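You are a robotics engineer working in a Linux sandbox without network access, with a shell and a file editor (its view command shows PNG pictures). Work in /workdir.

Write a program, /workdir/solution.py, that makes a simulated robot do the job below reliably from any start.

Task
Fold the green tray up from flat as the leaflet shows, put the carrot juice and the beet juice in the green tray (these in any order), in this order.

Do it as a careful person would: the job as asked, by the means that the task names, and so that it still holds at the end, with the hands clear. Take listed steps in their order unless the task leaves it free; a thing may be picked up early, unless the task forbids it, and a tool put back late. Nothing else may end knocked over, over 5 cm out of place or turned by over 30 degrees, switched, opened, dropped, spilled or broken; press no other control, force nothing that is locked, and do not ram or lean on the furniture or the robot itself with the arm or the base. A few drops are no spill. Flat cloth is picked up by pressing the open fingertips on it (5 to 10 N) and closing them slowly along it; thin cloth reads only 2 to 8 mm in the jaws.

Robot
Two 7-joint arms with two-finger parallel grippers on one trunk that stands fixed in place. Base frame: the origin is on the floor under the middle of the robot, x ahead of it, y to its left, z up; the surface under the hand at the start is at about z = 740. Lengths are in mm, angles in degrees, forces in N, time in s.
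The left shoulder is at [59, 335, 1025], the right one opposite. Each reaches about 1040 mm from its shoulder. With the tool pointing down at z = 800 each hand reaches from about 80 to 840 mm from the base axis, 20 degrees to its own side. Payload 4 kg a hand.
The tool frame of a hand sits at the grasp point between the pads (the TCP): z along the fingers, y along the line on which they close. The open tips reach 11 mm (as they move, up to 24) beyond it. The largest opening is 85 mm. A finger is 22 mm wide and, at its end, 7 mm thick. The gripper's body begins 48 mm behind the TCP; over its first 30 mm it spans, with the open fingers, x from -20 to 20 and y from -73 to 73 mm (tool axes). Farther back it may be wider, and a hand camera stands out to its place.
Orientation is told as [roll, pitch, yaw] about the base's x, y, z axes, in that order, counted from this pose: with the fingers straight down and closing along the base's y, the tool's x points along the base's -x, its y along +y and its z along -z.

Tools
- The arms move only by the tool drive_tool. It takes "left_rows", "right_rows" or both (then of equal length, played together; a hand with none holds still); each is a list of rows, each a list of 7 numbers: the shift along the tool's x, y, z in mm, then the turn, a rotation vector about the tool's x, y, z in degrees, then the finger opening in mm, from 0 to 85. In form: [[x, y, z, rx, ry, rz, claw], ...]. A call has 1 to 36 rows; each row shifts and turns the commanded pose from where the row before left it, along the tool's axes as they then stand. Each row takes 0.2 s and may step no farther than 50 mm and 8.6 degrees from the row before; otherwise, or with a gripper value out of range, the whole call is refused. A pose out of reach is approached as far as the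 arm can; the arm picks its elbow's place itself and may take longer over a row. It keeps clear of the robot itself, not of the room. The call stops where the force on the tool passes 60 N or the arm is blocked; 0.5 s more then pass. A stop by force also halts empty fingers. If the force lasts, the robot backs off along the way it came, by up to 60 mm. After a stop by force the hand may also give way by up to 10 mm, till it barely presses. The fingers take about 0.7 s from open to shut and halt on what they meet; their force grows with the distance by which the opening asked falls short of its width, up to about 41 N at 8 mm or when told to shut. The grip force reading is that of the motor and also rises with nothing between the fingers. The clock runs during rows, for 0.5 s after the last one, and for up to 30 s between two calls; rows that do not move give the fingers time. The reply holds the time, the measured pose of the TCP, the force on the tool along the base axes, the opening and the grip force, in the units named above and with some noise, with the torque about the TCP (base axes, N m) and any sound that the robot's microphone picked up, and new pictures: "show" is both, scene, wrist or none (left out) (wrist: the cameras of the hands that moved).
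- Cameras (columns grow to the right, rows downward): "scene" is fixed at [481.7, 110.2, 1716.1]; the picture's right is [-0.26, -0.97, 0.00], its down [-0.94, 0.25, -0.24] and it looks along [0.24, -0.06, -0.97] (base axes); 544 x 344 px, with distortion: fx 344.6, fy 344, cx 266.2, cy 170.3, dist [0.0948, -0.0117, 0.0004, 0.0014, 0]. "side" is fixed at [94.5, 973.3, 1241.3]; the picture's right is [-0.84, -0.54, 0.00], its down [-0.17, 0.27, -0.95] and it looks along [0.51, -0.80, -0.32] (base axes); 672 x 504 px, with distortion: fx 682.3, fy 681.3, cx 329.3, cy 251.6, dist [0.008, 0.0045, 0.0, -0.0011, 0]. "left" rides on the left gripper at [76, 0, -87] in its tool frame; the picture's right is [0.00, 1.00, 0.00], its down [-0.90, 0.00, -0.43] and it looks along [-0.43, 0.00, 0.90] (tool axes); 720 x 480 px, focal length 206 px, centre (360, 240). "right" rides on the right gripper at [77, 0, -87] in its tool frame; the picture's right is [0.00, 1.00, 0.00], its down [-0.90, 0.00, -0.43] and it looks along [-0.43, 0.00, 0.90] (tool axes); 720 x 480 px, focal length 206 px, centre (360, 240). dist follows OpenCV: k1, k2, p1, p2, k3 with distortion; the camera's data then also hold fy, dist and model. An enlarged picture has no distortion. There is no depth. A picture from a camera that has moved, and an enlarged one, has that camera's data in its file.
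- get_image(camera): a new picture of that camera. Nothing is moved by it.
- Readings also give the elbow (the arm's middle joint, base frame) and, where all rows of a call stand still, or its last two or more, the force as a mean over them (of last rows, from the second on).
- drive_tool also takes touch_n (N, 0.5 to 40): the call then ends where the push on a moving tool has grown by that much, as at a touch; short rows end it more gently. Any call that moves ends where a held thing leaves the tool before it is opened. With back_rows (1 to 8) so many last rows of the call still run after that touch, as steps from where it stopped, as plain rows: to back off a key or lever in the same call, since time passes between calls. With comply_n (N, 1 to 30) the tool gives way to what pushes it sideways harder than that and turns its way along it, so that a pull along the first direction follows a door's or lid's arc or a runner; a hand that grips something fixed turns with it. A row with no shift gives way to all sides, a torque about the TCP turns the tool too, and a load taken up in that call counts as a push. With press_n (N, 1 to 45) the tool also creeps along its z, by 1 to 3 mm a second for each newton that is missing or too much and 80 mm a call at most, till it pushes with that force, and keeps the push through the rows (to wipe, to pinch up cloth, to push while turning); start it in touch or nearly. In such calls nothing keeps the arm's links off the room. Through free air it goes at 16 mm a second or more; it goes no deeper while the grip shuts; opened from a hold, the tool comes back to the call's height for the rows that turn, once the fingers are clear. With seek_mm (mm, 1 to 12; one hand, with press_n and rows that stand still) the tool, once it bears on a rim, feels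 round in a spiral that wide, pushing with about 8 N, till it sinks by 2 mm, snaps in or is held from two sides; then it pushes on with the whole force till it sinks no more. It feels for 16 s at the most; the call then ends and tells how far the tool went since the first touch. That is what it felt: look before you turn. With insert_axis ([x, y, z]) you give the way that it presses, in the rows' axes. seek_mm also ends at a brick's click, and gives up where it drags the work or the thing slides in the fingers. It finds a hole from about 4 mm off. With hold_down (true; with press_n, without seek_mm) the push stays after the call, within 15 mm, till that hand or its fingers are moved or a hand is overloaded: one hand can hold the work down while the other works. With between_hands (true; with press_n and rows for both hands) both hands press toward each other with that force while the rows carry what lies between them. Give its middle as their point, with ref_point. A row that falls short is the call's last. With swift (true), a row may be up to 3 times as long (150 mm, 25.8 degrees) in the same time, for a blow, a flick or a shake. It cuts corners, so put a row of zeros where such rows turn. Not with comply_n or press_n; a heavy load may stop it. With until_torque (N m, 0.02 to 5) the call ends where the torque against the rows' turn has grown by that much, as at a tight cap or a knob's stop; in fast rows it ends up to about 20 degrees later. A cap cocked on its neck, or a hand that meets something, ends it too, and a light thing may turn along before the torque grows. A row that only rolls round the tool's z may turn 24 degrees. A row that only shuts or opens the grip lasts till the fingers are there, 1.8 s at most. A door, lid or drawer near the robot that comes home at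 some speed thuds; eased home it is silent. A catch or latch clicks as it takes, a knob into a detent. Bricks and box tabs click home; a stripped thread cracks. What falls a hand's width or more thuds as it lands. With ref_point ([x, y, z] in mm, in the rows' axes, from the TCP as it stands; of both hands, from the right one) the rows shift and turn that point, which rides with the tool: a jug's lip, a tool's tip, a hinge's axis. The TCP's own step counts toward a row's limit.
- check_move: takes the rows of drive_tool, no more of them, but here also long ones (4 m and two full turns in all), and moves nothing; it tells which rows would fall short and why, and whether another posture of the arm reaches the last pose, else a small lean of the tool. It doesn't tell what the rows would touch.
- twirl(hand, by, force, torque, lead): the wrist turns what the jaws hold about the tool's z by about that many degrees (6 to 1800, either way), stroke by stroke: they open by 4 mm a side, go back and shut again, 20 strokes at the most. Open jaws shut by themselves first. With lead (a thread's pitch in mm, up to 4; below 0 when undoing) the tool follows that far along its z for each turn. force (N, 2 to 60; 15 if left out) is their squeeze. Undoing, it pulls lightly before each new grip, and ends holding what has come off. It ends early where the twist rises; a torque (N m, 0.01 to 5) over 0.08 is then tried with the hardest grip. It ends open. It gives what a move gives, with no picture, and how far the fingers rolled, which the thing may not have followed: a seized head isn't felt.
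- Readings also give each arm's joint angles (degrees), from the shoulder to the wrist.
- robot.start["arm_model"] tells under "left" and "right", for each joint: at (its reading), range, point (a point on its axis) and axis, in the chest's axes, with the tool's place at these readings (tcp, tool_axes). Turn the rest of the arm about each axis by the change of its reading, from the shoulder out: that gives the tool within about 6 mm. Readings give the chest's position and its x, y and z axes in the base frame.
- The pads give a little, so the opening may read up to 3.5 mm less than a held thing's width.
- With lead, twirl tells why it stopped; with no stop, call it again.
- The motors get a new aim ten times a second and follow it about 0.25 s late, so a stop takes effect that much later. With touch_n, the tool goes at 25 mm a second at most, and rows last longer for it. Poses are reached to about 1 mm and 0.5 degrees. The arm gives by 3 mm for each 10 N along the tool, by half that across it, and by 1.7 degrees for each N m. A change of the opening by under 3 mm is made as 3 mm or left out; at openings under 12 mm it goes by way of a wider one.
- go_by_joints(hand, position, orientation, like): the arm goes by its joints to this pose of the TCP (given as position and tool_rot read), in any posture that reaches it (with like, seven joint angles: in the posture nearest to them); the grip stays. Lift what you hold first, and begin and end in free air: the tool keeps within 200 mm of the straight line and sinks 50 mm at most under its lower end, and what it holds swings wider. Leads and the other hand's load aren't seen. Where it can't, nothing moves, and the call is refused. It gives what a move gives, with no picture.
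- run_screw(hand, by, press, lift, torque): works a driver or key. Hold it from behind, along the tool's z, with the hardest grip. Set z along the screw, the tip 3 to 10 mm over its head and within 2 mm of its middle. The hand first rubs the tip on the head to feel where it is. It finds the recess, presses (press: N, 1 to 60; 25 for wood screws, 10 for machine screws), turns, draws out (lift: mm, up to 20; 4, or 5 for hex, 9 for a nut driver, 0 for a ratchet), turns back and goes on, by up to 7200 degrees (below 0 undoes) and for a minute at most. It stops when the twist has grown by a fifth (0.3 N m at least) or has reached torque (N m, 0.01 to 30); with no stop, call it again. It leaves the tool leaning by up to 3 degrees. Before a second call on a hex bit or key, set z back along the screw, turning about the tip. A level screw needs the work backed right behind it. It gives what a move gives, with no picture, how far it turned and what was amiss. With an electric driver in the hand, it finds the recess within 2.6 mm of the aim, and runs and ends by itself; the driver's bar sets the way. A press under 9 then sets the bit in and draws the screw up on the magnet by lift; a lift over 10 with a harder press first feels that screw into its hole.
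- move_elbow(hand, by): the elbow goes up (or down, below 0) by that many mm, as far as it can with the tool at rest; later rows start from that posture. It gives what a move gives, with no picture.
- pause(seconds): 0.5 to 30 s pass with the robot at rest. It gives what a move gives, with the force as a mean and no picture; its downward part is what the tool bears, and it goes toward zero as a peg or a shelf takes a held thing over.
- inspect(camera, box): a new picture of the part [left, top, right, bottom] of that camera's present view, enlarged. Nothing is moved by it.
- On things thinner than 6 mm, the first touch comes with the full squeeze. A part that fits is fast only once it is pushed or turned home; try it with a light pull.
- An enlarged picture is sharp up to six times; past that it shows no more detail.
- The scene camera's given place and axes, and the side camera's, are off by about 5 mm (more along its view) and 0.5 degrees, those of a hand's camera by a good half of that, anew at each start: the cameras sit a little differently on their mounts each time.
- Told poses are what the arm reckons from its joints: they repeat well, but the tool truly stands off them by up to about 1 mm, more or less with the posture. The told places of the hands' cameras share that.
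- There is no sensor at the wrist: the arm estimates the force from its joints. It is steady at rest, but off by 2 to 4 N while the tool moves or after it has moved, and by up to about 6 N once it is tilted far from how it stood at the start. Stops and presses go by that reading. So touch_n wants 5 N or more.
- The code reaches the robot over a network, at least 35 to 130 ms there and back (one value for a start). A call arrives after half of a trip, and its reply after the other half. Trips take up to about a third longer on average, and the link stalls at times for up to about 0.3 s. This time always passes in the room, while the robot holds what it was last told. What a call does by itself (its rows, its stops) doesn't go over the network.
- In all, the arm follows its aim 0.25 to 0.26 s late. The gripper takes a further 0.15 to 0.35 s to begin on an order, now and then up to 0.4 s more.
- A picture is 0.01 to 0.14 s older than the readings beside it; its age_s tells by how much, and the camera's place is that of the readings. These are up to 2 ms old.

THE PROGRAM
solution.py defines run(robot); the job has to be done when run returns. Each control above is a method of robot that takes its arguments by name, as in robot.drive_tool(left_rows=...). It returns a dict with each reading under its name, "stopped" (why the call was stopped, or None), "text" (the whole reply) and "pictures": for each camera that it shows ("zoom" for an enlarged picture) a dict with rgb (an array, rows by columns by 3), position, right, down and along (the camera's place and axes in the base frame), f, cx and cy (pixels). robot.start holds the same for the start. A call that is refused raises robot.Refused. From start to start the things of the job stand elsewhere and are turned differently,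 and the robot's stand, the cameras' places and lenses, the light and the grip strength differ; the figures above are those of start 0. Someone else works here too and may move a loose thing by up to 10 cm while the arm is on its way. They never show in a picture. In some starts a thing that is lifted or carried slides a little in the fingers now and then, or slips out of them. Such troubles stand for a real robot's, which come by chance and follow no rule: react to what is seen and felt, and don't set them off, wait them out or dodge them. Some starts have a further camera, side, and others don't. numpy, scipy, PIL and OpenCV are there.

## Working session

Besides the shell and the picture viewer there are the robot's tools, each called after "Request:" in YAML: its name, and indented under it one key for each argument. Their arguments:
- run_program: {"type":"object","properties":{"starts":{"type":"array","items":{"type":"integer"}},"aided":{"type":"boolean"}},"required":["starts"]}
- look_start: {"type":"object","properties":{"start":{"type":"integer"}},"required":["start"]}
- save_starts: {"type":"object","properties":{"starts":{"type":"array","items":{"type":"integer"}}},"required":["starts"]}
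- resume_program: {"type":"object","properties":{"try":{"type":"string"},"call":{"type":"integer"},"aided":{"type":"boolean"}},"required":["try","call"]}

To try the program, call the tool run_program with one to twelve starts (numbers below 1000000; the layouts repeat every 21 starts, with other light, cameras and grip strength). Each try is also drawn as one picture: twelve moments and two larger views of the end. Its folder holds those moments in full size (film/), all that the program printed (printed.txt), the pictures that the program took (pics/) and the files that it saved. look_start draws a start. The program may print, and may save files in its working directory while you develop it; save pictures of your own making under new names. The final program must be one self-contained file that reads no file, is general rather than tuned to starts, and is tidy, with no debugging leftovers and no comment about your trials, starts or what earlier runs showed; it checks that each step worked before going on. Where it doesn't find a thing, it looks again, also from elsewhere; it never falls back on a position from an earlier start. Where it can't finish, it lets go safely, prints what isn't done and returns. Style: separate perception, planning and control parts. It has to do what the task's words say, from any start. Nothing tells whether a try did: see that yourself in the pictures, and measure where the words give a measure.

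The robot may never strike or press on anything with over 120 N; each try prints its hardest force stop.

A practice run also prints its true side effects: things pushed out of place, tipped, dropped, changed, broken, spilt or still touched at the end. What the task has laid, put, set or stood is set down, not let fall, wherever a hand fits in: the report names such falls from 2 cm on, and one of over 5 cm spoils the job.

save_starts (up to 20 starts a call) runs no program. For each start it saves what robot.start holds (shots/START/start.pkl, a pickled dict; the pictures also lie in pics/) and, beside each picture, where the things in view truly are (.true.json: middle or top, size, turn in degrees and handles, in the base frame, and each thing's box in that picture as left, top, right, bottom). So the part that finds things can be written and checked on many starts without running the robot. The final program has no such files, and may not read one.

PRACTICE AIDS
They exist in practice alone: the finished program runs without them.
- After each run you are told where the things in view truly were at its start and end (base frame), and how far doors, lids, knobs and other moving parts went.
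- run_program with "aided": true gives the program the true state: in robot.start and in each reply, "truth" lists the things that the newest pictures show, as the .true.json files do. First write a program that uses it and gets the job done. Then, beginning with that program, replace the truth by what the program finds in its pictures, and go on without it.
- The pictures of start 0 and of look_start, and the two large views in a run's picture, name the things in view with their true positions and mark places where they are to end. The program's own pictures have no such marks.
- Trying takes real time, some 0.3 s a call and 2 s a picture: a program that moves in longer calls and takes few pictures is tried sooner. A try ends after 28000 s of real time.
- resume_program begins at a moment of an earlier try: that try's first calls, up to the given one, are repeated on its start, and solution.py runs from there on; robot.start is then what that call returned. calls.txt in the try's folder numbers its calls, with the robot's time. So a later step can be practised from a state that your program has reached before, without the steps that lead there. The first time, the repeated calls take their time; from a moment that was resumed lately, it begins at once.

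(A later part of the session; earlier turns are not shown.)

```bash
cd /workdir && sed -n 1,520p solution.py
```

```text
"""Folds the green tray up from its flat blank and stands both juice bottles in it.

One hand presses the tray's floor on the table while the other folds: long walls, ears, then
each end rolled over the ears until its tabs catch.  Every step is checked in the pictures
against a model of the folded card and is repeated where it did not take.

Lengths are in mm, angles in degrees, forces in N.  The tray's own frame has u along its
length towards the robot's right, v across it away from the robot, and z up from the table.
"""
import re
from collections import namedtuple
from functools import partial
from itertools import product

import cv2
import numpy as np
from scipy.spatial.transform import Rotation

HANDS = ("left", "right")
U, V, Z = np.eye(3)


class GiveUp(Exception):
    """The job cannot be finished."""


class Setback(Exception):
    """A step did not go as planned and has to be begun again."""


# ======================================================================== geometry

def sin(degrees):
    return np.sin(np.radians(degrees))


def cos(degrees):
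    return np.cos(np.radians(degrees))


def dot(a, b):
    return (a * b).sum(-1)


def unit(v):
    return v / np.maximum(np.linalg.norm(v, axis=-1, keepdims=True), 1e-9)


def heading(degrees):
    return np.array([cos(degrees), sin(degrees), 0.0])


def azimuth(v):
    return np.degrees(np.arctan2(v[..., 1], v[..., 0]))


def angle_between(a, b):
    return np.degrees(np.arccos(np.clip(dot(a, b), -1, 1)))


def angle_about(a, b, axis):
    return np.degrees(np.arctan2(dot(np.cross(a, b), axis), dot(a, b)))


def turn(axis, degrees):
    """Rotation matrix, or a stack of them for an array of angles."""
    return Rotation.from_rotvec(np.multiply.outer(np.radians(degrees), unit(axis))).as_matrix()


def grid(*axes):
    return np.stack(np.meshgrid(*axes, indexing="ij"), -1).reshape(-1, len(axes)).astype(float)


def along_outline(polygon, spacing):
    """Evenly spread points on a closed polygon and the direction of the side each lies on."""
    points, directions = [], []
    for a, b in zip(polygon, np.roll(polygon, -1, 0)):
        count = int(round(np.linalg.norm(b - a) / spacing))
        points += [a + (b - a) * (i + 0.5) / count for i in range(count)]
        directions += [unit(b - a)] * count
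    return np.reshape(points, (-1, 3)), np.reshape(directions, (-1, 3))


def tool_axes(camera_side, lean_towards=U, lean=0.0):
    """Tool axes with the fingers down, the camera on the given side and the wrist leant over."""
    upright = np.column_stack([camera_side, np.cross(-Z, camera_side), -Z])
    return turn(np.cross(Z, lean_towards), lean) @ upright


FINGERS_DOWN = tool_axes(-U)


def axes_from_reading(roll_pitch_yaw):
    return Rotation.from_euler("xyz", roll_pitch_yaw, degrees=True).as_matrix() @ FINGERS_DOWN


def reading_from_axes(axes):
    return Rotation.from_matrix(axes @ FINGERS_DOWN.T).as_euler("xyz", degrees=True)


class Pose(namedtuple("Pose", "point axes opening")):
    def shifted(self, by):
        return self._replace(point=self.point + by)

    def drawn_back(self, by):
        return self.shifted(-by * self.axes[:, 2])

    def opened(self, opening):
        return self._replace(opening=opening)

    def at_least(self, height):
        return self.shifted(max(height - self.point[2], 0) * Z)

    def gap(self, other):
        """Distance and angle to another pose."""
        turned = Rotation.from_matrix(self.axes.T @ other.axes).magnitude()
        return np.linalg.norm(other.point - self.point), np.degrees(turned)

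    def towards(self, other, share):
        turned = Rotation.from_rotvec(share * Rotation.from_matrix(self.axes.T @ other.axes).as_rotvec())
        return Pose(self.point + share * (other.point - self.point), self.axes @ turned.as_matrix(), other.opening)



# ======================================================================== models

CARD = 1.6                      # thickness of the card
HALF_LENGTH, HALF_WIDTH = 90.5, 55.7
WALL = 51.5                     # height of a long wall
EAR_CREASE = 88.3
END_PANELS = {"outer": 51.9, "top": 4.5, "inner": 50.1}     # lengths of an end's walls and the strip between them
END_FLAP = sum(END_PANELS.values())
LOCKED_END = (89.5, 87.0, 92.0)     # the angles of their creases once the tabs are in the slots

Panel = namedtuple("Panel", "parent crease outward outline")


def blank_panels():
    """The panels of the flat blank, parents first, keyed by kind and side."""
    def shape(su, sv, corners):
        return np.array([[su * u, sv * v, 0.0] for u, v in corners])

    def both_halves(corners):
        return corners + [(u, -v) for u, v in reversed(corners)]

    floor = both_halves([(-HALF_LENGTH, HALF_WIDTH), (HALF_LENGTH, HALF_WIDTH)])
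    panels = {"floor": Panel(None, None, None, shape(1, 1, floor))}
    wall = [(-EAR_CREASE, HALF_WIDTH), (-EAR_CREASE, 107.2), (EAR_CREASE, 107.2), (EAR_CREASE, HALF_WIDTH)]
    ear = [(EAR_CREASE, 58.3), (EAR_CREASE, 106), (113, 104.5), (139.4, 90.5), (139.4, 62.3), (135.4, 58.3)]
    for sv in (-1, 1):
        panels["wall", sv] = Panel("floor", sv * HALF_WIDTH * V, sv * V, shape(1, sv, wall))
        for su in (-1, 1):
            panels["ear", su, sv] = Panel(("wall", sv), su * EAR_CREASE * U, su * U, shape(su, sv, ear))
    end = {"outer": [(HALF_LENGTH, 56.5), (142.4, 56.5)],
           "top": [(142.4, 54.5), (146.9, 54.5)],
           "inner": [(146.9, 53.3), (HALF_LENGTH + END_FLAP, 50.5)]}
    for su in (-1, 1):
        parent = "floor"
        for kind, corners in end.items():
            panels[kind, su] = Panel(parent, su * corners[0][0] * U, su * U, shape(su, 1, both_halves(corners)))
            parent = (kind, su)
    return panels


PANELS = blank_panels()
CREASES = [key for key in PANELS if key != "floor"]


def end_shape(end, outer, top, inner):
    return {("outer", end): outer, ("top", end): top, ("inner", end): inner}


def locked_shape(end):
    return end_shape(end, *LOCKED_END) | {("ear", end, side): 90.0 for side in (-1, 1)}


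class Tray:
    """Where the tray lies, how far each crease is folded and which ends have been pressed home."""

    def __init__(self, level, values):
        self.level = level
        self.values = dict.fromkeys(CREASES, 0.0) | {("seated", -1): False, ("seated", 1): False} | values

    def __getitem__(self, key):
        return self.values[key]

    def changed(self, values):
        return Tray(self.level, self.values | values)

    @property
    def place(self):
        return np.array([self["x"], self["y"], self["yaw"]])

    @property
    def origin(self):
        return np.array([self["x"], self["y"], self.level])

    @property
    def axes(self):
        return turn(Z, self["yaw"])

    def locked(self, end):
        return self["outer", end] > 80 and self["top", end] + self["inner", end] > 150

    def settled_creases(self):
        """The angles that the locked ends leave no doubt about."""
        ends = [end for end in (-1, 1) if self.locked(end)]
        walls = {("wall", side): 88.0 for side in (-1, 1)} if len(ends) == 2 else {}
        return walls | {key: angle for end in ends for key, angle in locked_shape(end).items()}

    def local(self, points):
        return (points - self.origin) @ self.axes

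    def to_base(self, pose):
        return Pose(self.origin + self.axes @ pose.point, self.axes @ pose.axes, pose.opening)

    def panel_frames(self):
        """For each panel the rotation and shift that take its flat outline to the base frame."""
        frames = {"floor": (self.axes, self.origin + CARD / 2 * Z)}
        for key in CREASES:
            panel = PANELS[key]
            axes, shift = frames[panel.parent]
            folded = axes @ turn(np.cross(panel.outward, Z), self[key])
            frames[key] = (folded, shift + (axes - folded) @ panel.crease)
        return frames

    def outlines(self):
        return [PANELS[key].outline @ axes.T + shift for key, (axes, shift) in self.panel_frames().items()]

    def rim(self, spacing=25.0):
        """Points round all panels, in the tray's frame."""
        points = np.vstack([np.vstack([o, along_outline(o, spacing)[0]]) for o in self.outlines()])
        return self.local(points)

    def distance(self, points):
        """Distance to the walls of the finished tray."""
        u, v, z = np.moveaxis(np.abs(self.local(points)), -1, 0)
        aside = np.abs(np.maximum(u - (HALF_LENGTH - 2), v - HALF_WIDTH)) - 3
        return np.hypot(aside.clip(0), (z - WALL - CARD).clip(0))

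    def holds(self, bottle):
        u, v, _ = np.abs(self.local(bottle.foot))
        return bottle.upright and u < HALF_LENGTH - 20 and v < HALF_WIDTH - 18


JUICES = ("carrot", "beet")
BOTTLE_RADIUS, BOTTLE_HEIGHT = 26.0, 132.0
BOTTLE_PARTS = {"body": ((0, 24.5), (3, 26), (84, 26)),        # rings as height and radius
                "shoulder": ((84, 26), (93, 26), (116, 16)),
                "cap": ((118, 18.5), (132, 18.5))}


class Bottle(namedtuple("Bottle", "foot axis")):
    @classmethod
    def standing(cls, level, x, y):
        return cls(np.array([x, y, level]), Z)

    @classmethod
    def lying(cls, level, x, y, direction, rise=0.0):
        """Flat on the table, or propped on something with its cap end risen by an angle."""
        rise = np.clip(rise, -50, 70)
        axis = cos(rise) * heading(direction) + sin(rise) * Z
        afloat = cls(np.array([x, y, 0]) - axis * BOTTLE_HEIGHT / 2, axis)
        return cls(afloat.foot + (level - afloat.level) * Z, axis)

    @property
    def upright(self):
        return self.axis[2] > 0.99

    @property
    def level(self):
        """The height of its lowest point."""
        return self.foot[2] + min(height * self.axis[2] - radius * np.hypot(*self.axis[:2])
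                                  for rings in BOTTLE_PARTS.values() for height, radius in rings)

    @property
    def middle(self):
        return self.foot + self.axis * BOTTLE_HEIGHT / 2

    def sides(self, angles):
        """Directions square to the axis; for a lying bottle, angle 0 is straight up."""
        return turn(self.axis, angles) @ unit(np.cross(self.axis, np.cross(U if self.upright else Z, self.axis)))

    def surfaces(self):
        """Points on each part."""
        ring = self.sides(np.arange(0, 360, 20))
        return {part: np.vstack([self.foot + height * self.axis + radius * ring for height, radius in rings])
                for part, rings in BOTTLE_PARTS.items()}

    def distance(self, points):
        along = (points - self.middle) @ self.axis
        radial = np.linalg.norm(points - self.middle - along[..., None] * self.axis, axis=-1) - BOTTLE_RADIUS
        axial = np.abs(along) - BOTTLE_HEIGHT / 2
        return np.hypot(radial.clip(0), axial.clip(0)) + np.maximum(radial, axial).clip(None, 0)


PAD_HALF_WIDTH, PAD_THICKNESS = 11.0, 7.0


def finger_reach(opening):
    """How far the fingertips stand beyond the tool's centre: the fingers swing on links."""
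    link, shut = 57.15, sin(-6)
    return 24 - link * (np.sqrt(1 - shut ** 2) - np.sqrt(1 - (shut + opening / 2 / link) ** 2))


def tips_at(point, axes, opening):
    """The pose that puts the middle between the fingertips at a point."""
    return Pose(point - finger_reach(opening) * axes[:, 2], axes, opening)


def camera_point(pose):
    return pose.point + pose.axes @ [76, 0, -87]


def hand_spheres(pose):
    """Centres and radii of spheres that cover fingers, camera and wrist."""
    tip, half = finger_reach(pose.opening), pose.opening / 2
    spheres = [(0, 0, -70, 28), (0, 0, -108, 42), (0, 0, -155, 48), (0, 0, -205, 48), (0, 0, -255, 48),
               (0, 0, -305, 52), (84, 0, -98, 27), (55, 0, -114, 13)]
    for side in (-1, 1):
        spheres += [(0, side * (half + 3), tip - 9, 11), (0, side * (half + 4), tip - 28, 12),
                    (0, side * (0.85 * half + 20), tip - 54, 17), (0, side * (46 + 0.22 * half), -60, 20),
                    (62, side * 20, -168, 31)]
    spheres = np.array(spheres, float)
    return pose.point[..., None, :] + spheres[:, :3] @ np.swapaxes(pose.axes, -1, -2), spheres[:, 3]


SHOULDER = np.array([60.0, 333.0, 1025.0])      # of the left arm; the right one is its mirror image
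UPPER_ARM, FOREARM, WRIST_TO_TOOL = 421.0, 314.0, 309.5
JOINT_LIMITS = np.array([175, 126, 175, 145, 175, 117, 175.0])
MIRROR = {"left": np.ones(3), "right": np.array([1.0, -1.0, 1.0])}


def arm_posture(hand, pose, swivel):
    """Joint angles for a pose with the elbow swung outwards by swivel, and the reach to spare."""
    mirror = MIRROR[hand]
    y, z = pose.axes[..., 1] * mirror * mirror[1], pose.axes[..., 2] * mirror
    wrist = pose.point * mirror - WRIST_TO_TOOL * z - SHOULDER
    distance = np.linalg.norm(wrist, axis=-1, keepdims=True)
    line, length = wrist / distance, np.minimum(distance, UPPER_ARM + FOREARM - 0.5)
    ahead = (UPPER_ARM ** 2 - FOREARM ** 2 + length ** 2) / (2 * length)
    up = unit(Z - line * line[..., 2:])
    aside = np.sqrt(np.maximum(UPPER_ARM ** 2 - ahead ** 2, 0))
    elbow = ahead * line + aside * (cos(swivel) * up + sin(swivel) * np.cross(up, line))
    upper, fore = unit(elbow), unit(length * line - elbow)
    axis2, axis4, axis6 = unit(np.cross(Z, upper)), unit(np.cross(upper, fore)), unit(np.cross(fore, z))
    joints = [-azimuth(upper), angle_between(upper, Z), angle_about(axis2, axis4, upper), angle_between(upper, fore),
              angle_about(axis4, axis6, fore), angle_between(fore, z), angle_about(axis6, -y, z)]
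    return np.stack(joints, -1), UPPER_ARM + FOREARM - distance[..., 0]


def other_hand(hand):
    return HANDS[hand == "left"]


def parking_pose(hand, opening=0.0):
    """Where an idle hand waits, out of the other's way and of the scene camera's view."""
    return Pose([410, 330, 1020] * MIRROR[hand], tool_axes(heading(-135) * MIRROR[hand]), opening)


def distance_to_parked(hand, points):
    """Distance to a column round a parked hand and its wrist."""
    x, y, z = np.moveaxis(points - parking_pose(hand).point, -1, 0)
    return np.sqrt(x ** 2 + y ** 2 + (z - 85).clip(None, 0) ** 2) - 120


def measured_pose(reading, hand):
    return Pose(np.array(reading[hand + "_position"], float), axes_from_reading(reading[hand + "_tool_rot"]),
                float(np.clip(reading[hand + "_opening"], 0, 85)))


def robot_spheres(reading):
    """Spheres that cover both arms as they stand in a reading."""
    centres, radii = [], []
    for hand in HANDS:
        pose = measured_pose(reading, hand)
        elbow, wrist = np.array(reading[hand + "_elbow"]), pose.point - WRIST_TO_TOOL * pose.axes[:, 2]
        arm = np.vstack([np.linspace(wrist, elbow, 8), np.linspace(elbow, SHOULDER * MIRROR[hand], 9)])
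        spheres, sizes = hand_spheres(pose)
        centres += [spheres, arm]
        radii += [sizes, np.full(len(arm), 68.0)]
    return np.vstack(centres), np.concatenate(radii)



# ======================================================================== perception: pictures

SUBPIXEL = 4        # binary places of the coordinates handed to OpenCV's drawing functions


def fixed_point(pixels):
    return np.round(np.clip(pixels, -9000, 9000) * 2 ** SUBPIXEL).astype(np.int32)


def sample(image, pixels, outside=0.0):
    """Bilinear look-up at an array of pixel positions (rows x columns x 2)."""
    return cv2.remap(image, pixels.astype(np.float32), None, cv2.INTER_LINEAR, borderValue=outside)


class Camera:
    """What has been learnt about one camera: its mounting error and its colour cast."""

    def __init__(self, name):
        self.name = name
        self.mount = np.zeros(6)    # shift along and turn about the camera's own axes
        self.mount_spread = (3, 3, 6, 0.3, 0.3, 0.3) if name in HANDS else (5, 5, 12, 0.5, 0.5, 0.5)
        self.cast = np.zeros(3)     # added to the logarithms of red, green and blue


class View:
    """One picture with its camera, its colour features and the part that the robot may cover."""

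    def __init__(self, camera, picture, reading):
        self.camera, self.picture = camera, picture
        self.told_axes = np.column_stack([picture[k] for k in ("right", "down", "along")])
        rgb = picture["rgb"].astype(np.float32)
        self.shape = rgb.shape[:2]
        self.contrast = rgb[..., 1] - rgb[..., 0]
        self.logs = np.log(cv2.GaussianBlur(rgb, (0, 0), 0.7) + 5)
        self.covered = self.sphere_mask(*robot_spheres(reading))
        self.hidden = self.covered.copy()       # by the robot or by a bottle
        self.classify()

    def classify(self):
        """Rates each pixel from -1 (not the card) to 1 (the card); 0 where it may be hidden."""
        self.red, self.green, self.blue = np.moveaxis(self.logs + self.camera.cast.astype(np.float32), -1, 0)
        greenness = np.clip((self.green - self.red - 0.11) / 0.14, -1, 1)
        self.woody = (self.red - self.blue > 0.3) & (self.red > np.log(90))
        self.card = np.where(self.hidden & ~self.woody, np.where(greenness > 0.6, greenness, 0), greenness)

    @property
    def position(self):
        return self.picture["position"] + self.told_axes @ self.camera.mount[:3]

    def project(self, points):
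        """Pixel positions and depths of points, with the camera's mounting error taken out."""
        axes = self.told_axes @ Rotation.from_rotvec(self.camera.mount[3:], degrees=True).as_matrix()
        local = (points - self.position) @ axes
        depth = np.maximum(local[..., 2], 5.0)
        x, y = local[..., 0] / depth, local[..., 1] / depth
        if self.picture.get("dist") is not None:
            k1, k2, p1, p2, k3 = self.picture["dist"]
            r2 = np.minimum(x * x + y * y, 2.0)
            gain = 1 + r2 * (k1 + r2 * (k2 + r2 * k3))
            x, y = (x * gain + 2 * p1 * x * y + p2 * (r2 + 2 * x * x),
                    y * gain + p1 * (r2 + 2 * y * y) + 2 * p2 * x * y)
        column = self.picture["cx"] + self.picture["f"] * x
        row = self.picture["cy"] + self.picture.get("fy", self.picture["f"]) * y
        return np.stack([column, row], -1) - 0.5, local[..., 2]

    def pixels(self, points):
        return self.project(points)[0]

    def sphere_mask(self, centres, radii):
        mask = np.zeros(self.shape, np.uint8)
        for centre, radius in zip(centres, radii + 3):
            ray = centre - self.position
            distance = np.linalg.norm(ray)
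            if distance < 1.2 * radius:
                continue
            rim = turn(ray, np.arange(0, 360, 24)) @ unit(np.cross(ray, [0.3, 0.5, 0.1]))
            pixels, depth = self.project(centre + rim * radius / np.sqrt(1 - (radius / distance) ** 2))
            if depth.min() > 5:
                cv2.fillConvexPoly(mask, fixed_point(pixels), 1, shift=SUBPIXEL)
        return mask > 0


def pattern_search(score, start, steps, rounds):
    """Climbs a score one coordinate at a time, halving the steps whenever none helps."""
    best, steps = np.array(start, float), np.array(steps, float)
    best_score = score(best)
    for _ in range(rounds):
        for _ in range(12):
            before = best_score
            for change in np.vstack([np.diag(steps), -np.diag(steps)]):
                value = score(best + change)
                if value > best_score:
                    best, best_score = best + change, value
            if best_score == before:
                break
        steps = steps / 2
    return best, best_score


class Chart:
    """A square grid of cells on the table's plane."""

    LOW, SIZE = np.array([100.0, -700.0]), np.array([1100.0, 1400.0])

    def __init__(self, level, cell):
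        self.cell = cell
        self.shape = tuple((self.SIZE / cell).astype(int))
        cells = grid(np.arange(self.shape[0]), np.arange(self.shape[1])).reshape(*self.shape, 2)
        self.points = np.dstack([self.LOW + cells * cell, np.full(self.shape, level)])

    def cells(self, points):
        """Column and row of points."""
        return ((points[..., :2] - self.LOW) / self.cell)[..., ::-1]

    def lay(self, view, image, outside=0.0):
        pixels, depth = view.project(self.points)
        return np.where(depth > 20, sample(image.astype(np.float32), pixels, outside), outside).astype(np.float32)

    def read(self, image, points):
        column, row = np.moveaxis(np.round(self.cells(points)).astype(int), -1, 0)
        return image[np.clip(row, 0, self.shape[0] - 1), np.clip(column, 0, self.shape[1] - 1)]

    def draw(self, polygons):
        mask = np.zeros(self.shape, np.uint8)
        for polygon in polygons:
            cv2.fillConvexPoly(mask, fixed_point(self.cells(polygon)), 1, shift=SUBPIXEL)
        return mask


def disc(radius):
    return cv2.getStructuringElement(cv2.MORPH_ELLIPSE, (2 * radius + 1, 2 * radius + 1))



# ======================================================================== perception: the tray
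```

```bash
cd /workdir && sed -n 521,1050p solution.py
```

```text
PLACE = ("x", "y", "yaw")
CARD_GREEN = (0.40, 0.36)       # log ratios of green to red and to blue in neutral light
EDGE_SAMPLES = {key: along_outline(panel.outline, 5.0) for key, panel in PANELS.items()}


def facing_frames(view, tray):
    """Panel frames moved to the card's face that looks at the camera."""
    eye, frames = view.position, {}
    for key, (axes, shift) in tray.panel_frames().items():
        frames[key] = (axes, shift + CARD / 2 * np.sign((eye - shift) @ axes[:, 2]) * axes[:, 2])
    return frames


def tray_silhouette(view, tray):
    outlines = [PANELS[key].outline @ axes.T + shift for key, (axes, shift) in facing_frames(view, tray).items()]
    pixels = fixed_point(view.pixels(np.vstack(outlines)))
    mask = np.zeros(view.shape, np.uint8)
    for polygon in np.split(pixels, np.cumsum([len(o) for o in outlines])[:-1]):
        cv2.fillConvexPoly(mask, polygon, 1, shift=SUBPIXEL)
    return mask


def overlap(views, tray):
    """Green pixels less other pixels inside the tray's silhouette."""
    total = 0.0
    for view in views:
        mask = tray_silhouette(view, tray)
        total += cv2.mean(view.card, mask)[0] * cv2.countNonZero(mask)
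    return total


def agreement(views, tray):
    """From -1 to 1: how green the silhouette is and how little green lies right round it."""
    inside, around = [], []
    for view in views:
        mask = tray_silhouette(view, tray)
        distance = np.linalg.norm(view.position - tray.origin - WALL * Z)
        slack = int(np.clip(3.5 * view.picture["f"] / distance, 2, 10))
        band = cv2.dilate(mask, disc(slack + 4)) > cv2.dilate(mask, disc(slack))
        inside.append(view.card[(cv2.erode(mask, disc(1)) > 0) & ~view.hidden])
        around.append(view.card[band & ~view.hidden])
    inside, around = np.concatenate(inside), np.concatenate(around)
    return min(inside.mean(), (1 - around.clip(0).mean() * 3)) if min(len(inside), len(around)) > 100 else -1.0


def search_tray(views, tray):
    """Finds the tray, folded as given, anywhere on the table."""
    chart = Chart(tray.level, 4.0)
    green = sum(chart.lay(view, view.card) for view in views)
    best, half = (-np.inf, None), 58
    middle = chart.points[half, half]
    for yaw in np.arange(tray["yaw"] - 90, tray["yaw"] + 90, 4.0):
        shape = chart.draw(tray.changed({"x": middle[0], "y": middle[1], "yaw": yaw}).outlines())
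        shape = shape[:2 * half + 1, :2 * half + 1].astype(np.float32)
        border = cv2.dilate(shape, disc(5)) - shape
        match = cv2.filter2D(green, -1, shape / shape.sum() - border / border.sum(), borderType=cv2.BORDER_CONSTANT)
        _, value, _, (column, row) = cv2.minMaxLoc(match)
        if value > best[0]:
            best = (value, (*chart.points[row, column, :2], yaw))
    return fit_silhouette(views, tray.changed(dict(zip(PLACE, best[1]))), dict.fromkeys(PLACE, 4.0))


def fit_silhouette(views, tray, steps):
    """Adjusts the named values, in steps of the given sizes, till the silhouette fits best."""
    def with_values(values):
        return tray.changed(dict(zip(steps, values)))

    start = [tray[key] for key in steps]
    return with_values(pattern_search(lambda v: overlap(views, with_values(v)), start, list(steps.values()), 3)[0])


def choose_outcomes(views, tray, outcomes):
    """From each list of possible crease angles takes what fits best; in a tie, what is nearest."""
    for choices in outcomes:
        scores = np.array([overlap(views, tray.changed(choice)) for choice in choices])
        changes = np.array([sum(abs(angle - tray[key]) for key, angle in choice.items()) for choice in choices])
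        tray = tray.changed(choices[(scores - changes * np.ptp(scores) / 2000).argmax()])
    return tray


def edge_points(view, tray, nudge=0.0):
    """Pixel positions of the sample points on all panels' edges, moved along the edges by nudge."""
    frames = facing_frames(view, tray)
    return view.pixels(np.vstack([(points + nudge * directions) @ frames[key][0].T + frames[key][1]
                                  for key, (points, directions) in EDGE_SAMPLES.items()]))


def edge_trust(view, tray):
    """A weight for each edge sample: on a panel seen edge-on, the brown cut edge hides where the green ends."""
    frames = tray.panel_frames()
    facing = [np.abs(unit(points @ frames[key][0].T + frames[key][1] - view.position) @ frames[key][0][:, 2])
              for key, (points, _) in EDGE_SAMPLES.items()]
    return 0.3 * np.clip(np.concatenate(facing) / 0.6, 0.2, 1) ** 2


def find_edges(view, tray, search):
    """Which edge samples lie on the silhouette, their normals, and where the green really ends."""
    pixels = edge_points(view, tray)
    normals = unit(edge_points(view, tray, 1.0) - pixels)[:, ::-1] * [1, -1]
    offsets = np.arange(-search - 2, search + 2.1, 0.5)
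    mask = tray_silhouette(view, tray).astype(np.float32)
    ends = sample(mask, pixels[:, None] + np.array([-2.5, 2.5])[:, None] * normals[:, None])
    normals = normals * np.where(ends[:, :1] >= ends[:, 1:], 1, -1)
    lines = pixels[:, None] + offsets[:, None] * normals[:, None]
    free = sample(view.hidden.astype(np.float32), lines, 1.0).max(1) == 0
    card, contrast = sample(view.card, lines), sample(view.contrast, lines)
    drop = card[:, :-8] - card[:, 8:] - 0.02 * np.abs(offsets[4:-4])
    window = drop.argmax(1)[:, None] + np.arange(9)
    profile = np.take_along_axis(contrast, window, 1)
    green, other = profile[:, :2].mean(1), profile[:, -2:].mean(1)
    share = np.clip((profile - other[:, None]) / np.maximum(green - other, 1)[:, None], 0, 1)
    found = offsets[window[:, 0]] + 0.5 * (share.sum(1) - 0.5)
    keep = free & (np.abs(ends[:, 0] - ends[:, 1]) > 0.9) & (drop.max(1) > 1.0) & (green - other > 8)
    return keep, normals[keep], (pixels + found[:, None] * normals)[keep]


def fit_edges(views, tray, spreads, cameras=()):
    """Least-squares fit of the outline to the green edges.

    spreads names the tray's values to adjust and how far each may be off; the mounts of the
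    given cameras are adjusted as well.
    """
    prior = np.array([tray[key] for key in spreads] + [0.0] * 6 * len(cameras))
    spread = np.array(list(spreads.values()) + [s for camera in cameras for s in camera.mount_spread])
    values = np.concatenate([prior[:len(spreads)], *[camera.mount for camera in cameras]])

    def apply(values):
        for camera, mount in zip(cameras, values[len(spreads):].reshape(-1, 6)):
            camera.mount = mount
        return tray.changed(dict(zip(spreads, values)))

    for search in (7, 5, 3, 2):
        edges = [find_edges(view, apply(values), search) for view in views]

        def misses(values):
            state = apply(values)
            return np.concatenate([dot(edge_points(view, state)[keep] - found, normals)
                                   for view, (keep, normals, found) in zip(views, edges)])

        trust = np.concatenate([edge_trust(view, apply(values))[keep] for view, (keep, _, _) in zip(views, edges)])
        miss = misses(values)
        slopes = np.column_stack([(misses(values + 0.05 * e) - miss) / 0.05 for e in np.eye(len(values))])
        change = np.zeros(len(values))
        for _ in range(4):
            weight = trust / (1 + ((miss + slopes @ change) / (0.3 * search)) ** 2)
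            change = -np.linalg.solve(slopes.T @ (slopes * weight[:, None]) + np.diag(spread ** -2),
                                      slopes.T @ (miss * weight) + (values - prior) / spread ** 2)
        values = values + change
    return apply(values)


def refit_tray(views, tray, outcomes=()):
    """Fits place and creases anew; creases named in outcomes may have changed by any amount."""
    tray = fit_silhouette(views, choose_outcomes(views, tray, outcomes), dict.fromkeys(PLACE, 2.0))
    tray = choose_outcomes(views, tray, outcomes)
    settled, loose = tray.settled_creases(), [key for choices in outcomes for key in choices[0]]
    spreads = {key: 8.0 if key in loose else 3.0 for key in CREASES
               if key not in settled and (key in loose or tray[key])}
    return fit_edges(views, tray.changed(settled), dict.fromkeys(PLACE, 5.0) | spreads)


def balance_colours(view, tray):
    """Learns a camera's colour cast from the green of the card."""
    inside = (cv2.erode(tray_silhouette(view, tray), disc(2)) > 0) & ~view.hidden & (view.card > -0.5)
    if inside.sum() > 300:
        red, green, blue = np.median(view.logs[inside], 0)
        view.camera.cast = np.clip([green - red - CARD_GREEN[0], 0, green - blue - CARD_GREEN[1]], -0.25, 0.25)
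        view.classify()



# ======================================================================== perception: the table

class Table:
    """The table's top and what stands on it, from a view of the scene camera and some of the hands."""

    def __init__(self, view, hand_views, tray):
        self.level = tray.level
        self.chart = chart = Chart(tray.level, 3.0)
        self.view = view
        card = cv2.dilate(chart.lay(view, tray_silhouette(view, tray)).astype(np.uint8), disc(3))
        seen = chart.lay(view, view.covered, 1.0) == 0
        wood = self.wood_like(seen & (cv2.dilate(card, disc(10)) > card))
        wood = cv2.morphologyEx(wood.astype(np.uint8), cv2.MORPH_OPEN, disc(3))
        _, labels = cv2.connectedComponents(wood | card)
        wood[labels != chart.read(labels, tray.origin)] = 0
        self.edges = self.near_edges([view, *hand_views], cv2.dilate(wood, disc(4)) > card, tray)
        far = np.linalg.norm(chart.points - tray.origin, axis=-1) > 260
        self.things = (self.inside(chart.points) > 12) & (wood == 0) & (card == 0) & (seen | far)
        self.leave_out([])

    def wood_like(self, beside):
        """Cells of the colour that prevails beside the tray."""
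        view = self.view
        warmth, tint, red = (cv2.GaussianBlur(self.chart.lay(view, image), (0, 0), 1.0) for image in
                             (view.red - view.blue, view.red + view.blue - 2 * view.green, view.logs[..., 0]))
        usual = np.percentile(warmth[beside], 60)
        bright = red > np.median(red[beside]) - 0.1
        slack = np.select([red > np.log(245), bright], [0.22, 0.16], 0.075)     # glare makes wood look paler
        return (warmth > usual - slack) & (warmth < usual + 0.25) & (np.abs(tint - np.median(tint[beside])) < 0.12)

    def colour_steps(self, view, region):
        """The cells of a region at which a view's colour changes abruptly, and the direction of that change."""
        colour = np.dstack([cv2.medianBlur(self.chart.lay(view, image), 5)
                            for image in (view.red, view.green, 2 * (view.red - view.blue))])
        slopes = np.stack(np.gradient(cv2.GaussianBlur(colour, (0, 0), 1.0), axis=(0, 1)), -1)
        sizes = np.linalg.norm(slopes, axis=-1)
        size = sizes.max(-1)
        seen = cv2.dilate(self.chart.lay(view, view.covered, 1.0), disc(4)) == 0
        steep = region & seen & (size > 0.025) & (size > 0.7 * cv2.dilate(size, disc(2)))
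        return self.chart.points[steep], azimuth(slopes[steep][np.arange(steep.sum()), sizes[steep].argmax(-1)])

    def near_edges(self, views, region, tray):
        """Outward normal and offset of the two edges that meet in the corner nearest the robot.

        They are the straight colour steps that all views agree on; what lies on the floor shifts from view to view.
        """
        points, directions = map(np.concatenate, zip(*[self.colour_steps(view, region) for view in views]))

        def edge(direction):
            offsets = points[np.abs(sin(directions - direction)) < 0.2] @ heading(direction)
            bins = (tray.outlines()[0] @ heading(direction)).max() + np.arange(0, 600)
            support = (1 - np.abs(offsets - bins[:, None]) / 5).clip(0).sum(1)
            return support.max(), heading(direction), bins[support.argmax()]

        front = max(np.arange(150, 240, 0.5), key=lambda a: edge(a)[0] + edge(a - 90)[0])
        return [edge(front)[1:], edge(front - 90)[1:]]

    def leave_out(self, bottles):
        """Works out the distance to the things without these bottles, which are tracked by themselves."""
        mask = np.zeros(self.view.shape, np.uint8)
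        for bottle in bottles:
            part, drawing = draw_bottle(self.view, bottle)
            mask[part] |= drawing
        self.things &= cv2.dilate(self.chart.lay(self.view, mask > 0), disc(5)) == 0
        things = cv2.morphologyEx(self.things.astype(np.uint8), cv2.MORPH_OPEN, disc(2))
        outside, inside = (cv2.distanceTransform(m, cv2.DIST_L2, 5) for m in (1 - things, things))
        self.distances = (outside - inside) * self.chart.cell

    def inside(self, points):
        """How far points lie within the table's near edges."""
        return np.minimum(*[offset - points @ normal for normal, offset in self.edges])

    def distance(self, points):
        """Distance to the things, taken to be 80 mm high at their rims and to rise steeply to 280 mm."""
        aside, height = self.chart.read(self.distances, points), points[..., 2] - self.level
        return np.maximum(np.maximum(aside, height - 280), (height - 80 + 2 * aside) / np.sqrt(5))


# ======================================================================== perception: the bottles

def ramp(values, start, end):
    return np.clip((values - start) / (end - start), 0, 1)


def draw_bottle(view, bottle):
    """The part of a picture round a bottle, and in it the bottle's parts numbered from 1."""
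    parts = [(label, *view.project(points)) for label, points in enumerate(bottle.surfaces().values(), 1)]
    size = np.array(view.shape[::-1])
    pixels = np.vstack([pixels for _, pixels, _ in parts])
    low = np.clip(pixels.min(0) - 8, 0, size - 1).astype(int)
    high = np.clip(pixels.max(0) + 8, low + 1, size).astype(int)
    drawing = np.zeros((high - low)[::-1], np.uint8)
    seen_from_foot = (view.position - bottle.middle) @ bottle.axis < 0
    for label, pixels, depth in parts[::-1] if seen_from_foot else parts:
        if depth.min() > 20:
            cv2.fillConvexPoly(drawing, cv2.convexHull(fixed_point(pixels - low)), label, shift=SUBPIXEL)
    return np.s_[low[1]:high[1], low[0]:high[0]], drawing


class BottleView:
    """How well each pixel of a view suits the parts of one juice bottle."""

    def __init__(self, view, juice):
        self.view = view
        redness, yellowness = view.red - view.green, view.green - view.blue
        hue = ramp(yellowness, 0.45, 0.65) if juice == "carrot" else ramp(yellowness, 0.2, 0.0)
        self.juice = self.shoulder = ramp(redness, 0.3, 0.48) * hue
        if juice == "beet":         # seen at a slant, the dark shoulder mirrors the table and looks dull
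            dull = ramp(redness, 0.1, 0.2) * ramp(redness - yellowness, -0.1, 0.04) * ramp(redness, 0.7, 0.5)
            self.shoulder = np.maximum(self.juice, 0.7 * dull)
        self.white = ramp(view.red - view.blue, 0.34, 0.22) * ramp(abs(redness), 0.2, 0.1) * ramp(view.green, 4.3, 4.7)
        self.known = ~view.covered | view.woody | (self.juice > 0.5)
        # The body carries a label and mirrors the table, so only juice counts there.
        self.suits = [self.known * suit for suit in
                      (self.juice, 2 * self.shoulder - 1, 1.2 * self.white - 0.7 - 1.3 * self.juice)]

    def overlap(self, bottle):
        part, drawing = draw_bottle(self.view, bottle)
        return sum(suit[part][drawing == label].sum() for label, suit in enumerate(self.suits, 1))

    def likeness(self, bottle):
        """Up to 1: juice in the shoulder, a white cap and neither round them; None if out of sight."""
        part, drawing = draw_bottle(self.view, bottle)
        shoulder, cap = ((drawing == label) & self.known[part] for label in (2, 3))
        around = (cv2.dilate(drawing, disc(6)) > 0) & (cv2.dilate(drawing, disc(2)) == 0)
        if min(shoulder.sum(), cap.sum()) < 25 or (shoulder | cap).sum() < 0.6 * (drawing >= 2).sum():
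            return None
        shaded = not bottle.upright and self.view.camera.name in HANDS      # the cap lies in the hand's shadow
        inside = min(1.3 * self.shoulder[part][shoulder].mean(), 0.7 + shaded / 2 + self.suits[2][part][cap].mean(), 1)
        return inside - 2.5 * self.shoulder[part][around].mean() - 0.5 * self.white[part][around].mean()


def likeness(sights, bottle):
    values = [value for value in (sight.likeness(bottle) for sight in sights) if value is not None]
    return sum(values) / (len(values) + 0.2)


def fit_bottle(sights, bottle, step=6.0):
    """Moves a standing or lying bottle till it fits the pictures best."""
    build, start = partial(Bottle.standing, bottle.level), bottle.middle[:2]
    if not bottle.upright:
        build = partial(Bottle.lying, bottle.level)
        start = (*start, azimuth(bottle.axis), 90 - angle_between(bottle.axis, Z))
    best, _ = pattern_search(lambda v: sum(s.overlap(build(*v)) for s in sights), start, [step] * len(start), 4)
    return build(*best)


def juice_patches(sights, table, heights):
    """Middles of the patches of the juice's colour, taken to be at these heights over the table."""
    middles = []
    for height, sight in product(heights, sights):
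        chart = Chart(table.level + height, 4.0)
        near = (table.inside(chart.points) > -20) & (np.linalg.norm(chart.points[..., :2], axis=-1) < 1080)
        patches = cv2.dilate(((chart.lay(sight.view, sight.shoulder) > 0.5) & near).astype(np.uint8), disc(2))
        _, _, sizes, centres = cv2.connectedComponentsWithStats(patches)
        for size, (column, row) in zip(sizes[1:, cv2.CC_STAT_AREA] * chart.cell ** 2, centres[1:]):
            middle = chart.points[int(row), int(column), :2]
            if 700 < size < 16000 and all(np.linalg.norm(middle - other) > 20 for other in middles):
                middles.append(middle)
    return middles


def search_bottle(sights, table, upright):
    """The likeliest standing or lying bottle on the table, or None."""
    found = []
    for middle in juice_patches(sights, table, (92, 60) if upright else (35,)):
        if upright:
            guesses = [Bottle.standing(table.level, *(middle + shift)) for shift in grid([-14, 0, 14], [-14, 0, 14])]
        else:
            guesses = [Bottle.lying(table.level, *(middle + shift * heading(direction)[:2]), direction, rise)
                       for direction, shift, rise in grid(np.arange(0, 360, 20), [-25, 5, 45], [0, 30])]
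        guess = max(guesses, key=lambda bottle: sum(sight.overlap(bottle) for sight in sights))
        if likeness(sights, guess) > -0.1:
            found.append(fit_bottle(sights, guess))
    best = max(found, key=partial(likeness, sights), default=None)
    return best if best and likeness(sights, best) > 0.35 else None


# ======================================================================== perception: keeping track

STATED_LEVEL = 740.0        # the table's rough height; it is felt for before the work begins


class Eyes:
    """Takes the pictures and keeps what is known of table, tray and bottles."""

    def __init__(self, robot, arms):
        self.robot, self.arms = robot, arms
        self.cameras = {name: Camera(name) for name in ("scene", *HANDS)}
        self.tray = Tray(STATED_LEVEL, {"x": 0.0, "y": 0.0, "yaw": -90.0})
        self.table = None
        self.bottles = {}
        self.scene = None

    def obstacles(self, but=None):
        return [self.table] + [bottle for juice, bottle in self.bottles.items() if juice != but]

    def view(self, name):
        view = View(self.cameras[name], self.robot.get_image(camera=name)["pictures"][name], self.arms.reading)
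        if name == "scene":
            self.scene = view
        return view

    def close_up(self):
        """The scene camera's picture, enlarged round the tray and the bottles."""
        blank = Tray(self.tray.level, dict(zip(PLACE, self.tray.place)))
        points = blank.outlines() + [points for b in self.bottles.values() for points in b.surfaces().values()]
        pixels, size = self.scene.pixels(np.vstack(points)), np.array(self.scene.shape[::-1])
        extent = size * min(((np.ptp(pixels, axis=0) + 30) / size).max(), 1)
        low = np.clip((pixels.min(0) + pixels.max(0) - extent) / 2, 0, size - extent)
        reply = self.robot.inspect(camera="scene", box=[int(value) for value in (*low, *(low + extent))])
        return View(self.cameras["scene"], reply["pictures"]["zoom"], self.arms.reading)

    def find_blank(self, views):
        """Searches for the flat blank in views of different cameras, whose mounts are not yet known."""
        tray = search_tray(views, self.tray.changed({"yaw": -90.0}))
        for view in views:
            balance_colours(view, tray)
        for _ in range(2):
            tray = fit_edges(views, tray, dict.fromkeys(PLACE, 10.0), [view.camera for view in views])
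        found = agreement(views, tray) > 0.6
        self.forget_mounts()
        if found:
            self.tray = tray
        return found

    def forget_mounts(self):
        for camera in self.cameras.values():
            camera.mount = np.zeros(6)

    def calibrate(self, views, least_agreement):
        """Learns the cameras' mounting errors from views of the blank; False if they disagree."""
        hand_views = [view for view in views if view.camera.name in HANDS]
        tray = fit_silhouette(hand_views, self.tray, dict.fromkeys(PLACE, 4.0))
        for _ in range(2):
            tray = fit_edges(hand_views, tray, dict.fromkeys(PLACE, 20.0), [self.cameras[hand] for hand in HANDS])
        for view in views:
            if view not in hand_views:
                apparent = fit_silhouette([view], tray, dict.fromkeys(PLACE, 4.0))
                view.camera.mount[:3] += view.told_axes.T @ (tray.origin - apparent.origin)
            balance_colours(view, tray)
        tray = fit_edges(views, tray, dict.fromkeys(PLACE, 20.0), list(self.cameras.values()))
        if min(agreement([view], tray) for view in views) < least_agreement:
            self.forget_mounts()
            return False
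        self.tray = tray
        return True

    def map_table(self, views):
        self.table = Table(self.view("scene"), [view for view in views if view.camera.name in HANDS], self.tray)
        self.track_bottles([self.scene])

    def track_bottles(self, views, but=None):
        """Refits each bottle, searching where it is not as it was; returns those that were seen."""
        seen = []
        for juice in (juice for juice in JUICES if juice != but):
            sights, known = [BottleView(view, juice) for view in views], self.bottles.get(juice)
            if known and all(sight.likeness(known) is None for sight in sights):
                continue
            found = [fit_bottle(sights, known, 3.0)] if known else []
            if not found or likeness(sights, found[0]) < 0.5:
                found += [search_bottle(sights, self.table, upright) for upright in (True, False)]
            best = max(filter(None, found), key=lambda b: likeness(sights, b) + 0.15 * b.upright, default=None)
            if best and likeness(sights, best) > 0.3:
                if not known:
                    self.table.leave_out([best])
                self.bottles[juice] = best
                seen.append(juice)
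        return seen

    def track_tray(self, views, outcomes=()):
        """Refits the tray, searching if it is not where it was; False if it was not recognised."""
        for view in views:
            for bottle in self.bottles.values():
                part, drawing = draw_bottle(view, bottle)
                view.hidden[part] |= cv2.dilate(drawing, disc(4)) > 0
            view.classify()
        tray = refit_tray(views, self.tray, outcomes)
        if agreement(views, tray) < 0.8:
            tray = max(tray, refit_tray(views, search_tray(views, self.tray), outcomes), key=partial(agreement, views))
        found = agreement(views, tray) > 0.5
        if found:
            self.tray = tray
        return found


# ======================================================================== planning: the folding steps
# All poses here are in the tray's frame; side +1 is its right end or its far wall.

# pace: mm a row; limit: the upward force that ends the step; until: the opening for which it is repeated
Stroke = namedtuple("Stroke", "poses pace limit until", defaults=[np.inf, np.inf])
Grip = namedtuple("Grip", "hand pose depth")        # a hand that presses the floor down
Stance = namedtuple("Stance", "hand axes holder")


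def hand_at(side):
    return HANDS[side > 0]


def end_holder(side):
    """The other hand presses the floor with parted fingers, leaning away from the end at this side."""
    return Grip(hand_at(-side), tips_at(-35 * side * U, tool_axes(side * U, -side * U, 25), 30), 7)


class Flap:
    """Poses of the fingers that push a flap which is hinged on the floor."""

    def __init__(self, crease, outward, length, axes):
        self.crease, self.outward, self.length, self.axes = crease, outward, length, axes

    def at(self, out, height):
        """The pads' leading edge this far outside the crease and this high."""
        return tips_at(self.crease + (out + PAD_HALF_WIDTH) * self.outward + height * Z, self.axes, 20)

    def arc(self, width, height, angles):
        return [self.at(width * cos(a), height * sin(a)) for a in angles]

    def prise(self, push, attempt):
        """Presses against the flap's edge and lifts it by friction, twice, to get under it."""
        outside = self.length + 6 + 1.5 * min(attempt, 2)
        strokes = [Stroke([self.at(outside, 70), self.at(outside, 8)], 30, 15)]
        for depth in (push - 1, push):
            strokes += [Stroke([self.at(outside, 6)] + [self.at(outside, -1.5)] * 2
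                               + [self.at(self.length - depth, -1.5)], 3),
                        Stroke([self.at(self.length - depth, 4.5)], 2)]
        return strokes


def choices(key, *angles):
    return [{key: angle} for angle in range(*angles)]


class Step:
    """A fold: the shape that it should leave (result), others that it may leave (outcomes), and its strokes."""

    needs = ()          # steps that have to hold good whenever this one is tried
    tries = 6
    sound = ""          # what has to be heard, in this step or in those that lead up to it

    def passable(self, tray):
        """Whether the job can go on once all tries are spent."""
        return self.done(tray)


class RaiseWall(Step):
    """Folds a long wall well past upright, so that it springs back to upright."""

    def __init__(self, side):
        self.side, self.key = side, ("wall", side)
        self.name = f"raise the {'far' if side > 0 else 'near'} wall"
        ears = [("ear", end, side) for end in (-1, 1)]      # pressing the wall flat bends them outwards
        self.result = {self.key: 87.0} | dict.fromkeys(ears, -37.0)
        self.outcomes = [choices(self.key, 0, 130, 6)] + [choices(ear, -60, 1, 10) for ear in ears]

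    def done(self, tray):
        return tray[self.key] > 81

    def stances(self):
```

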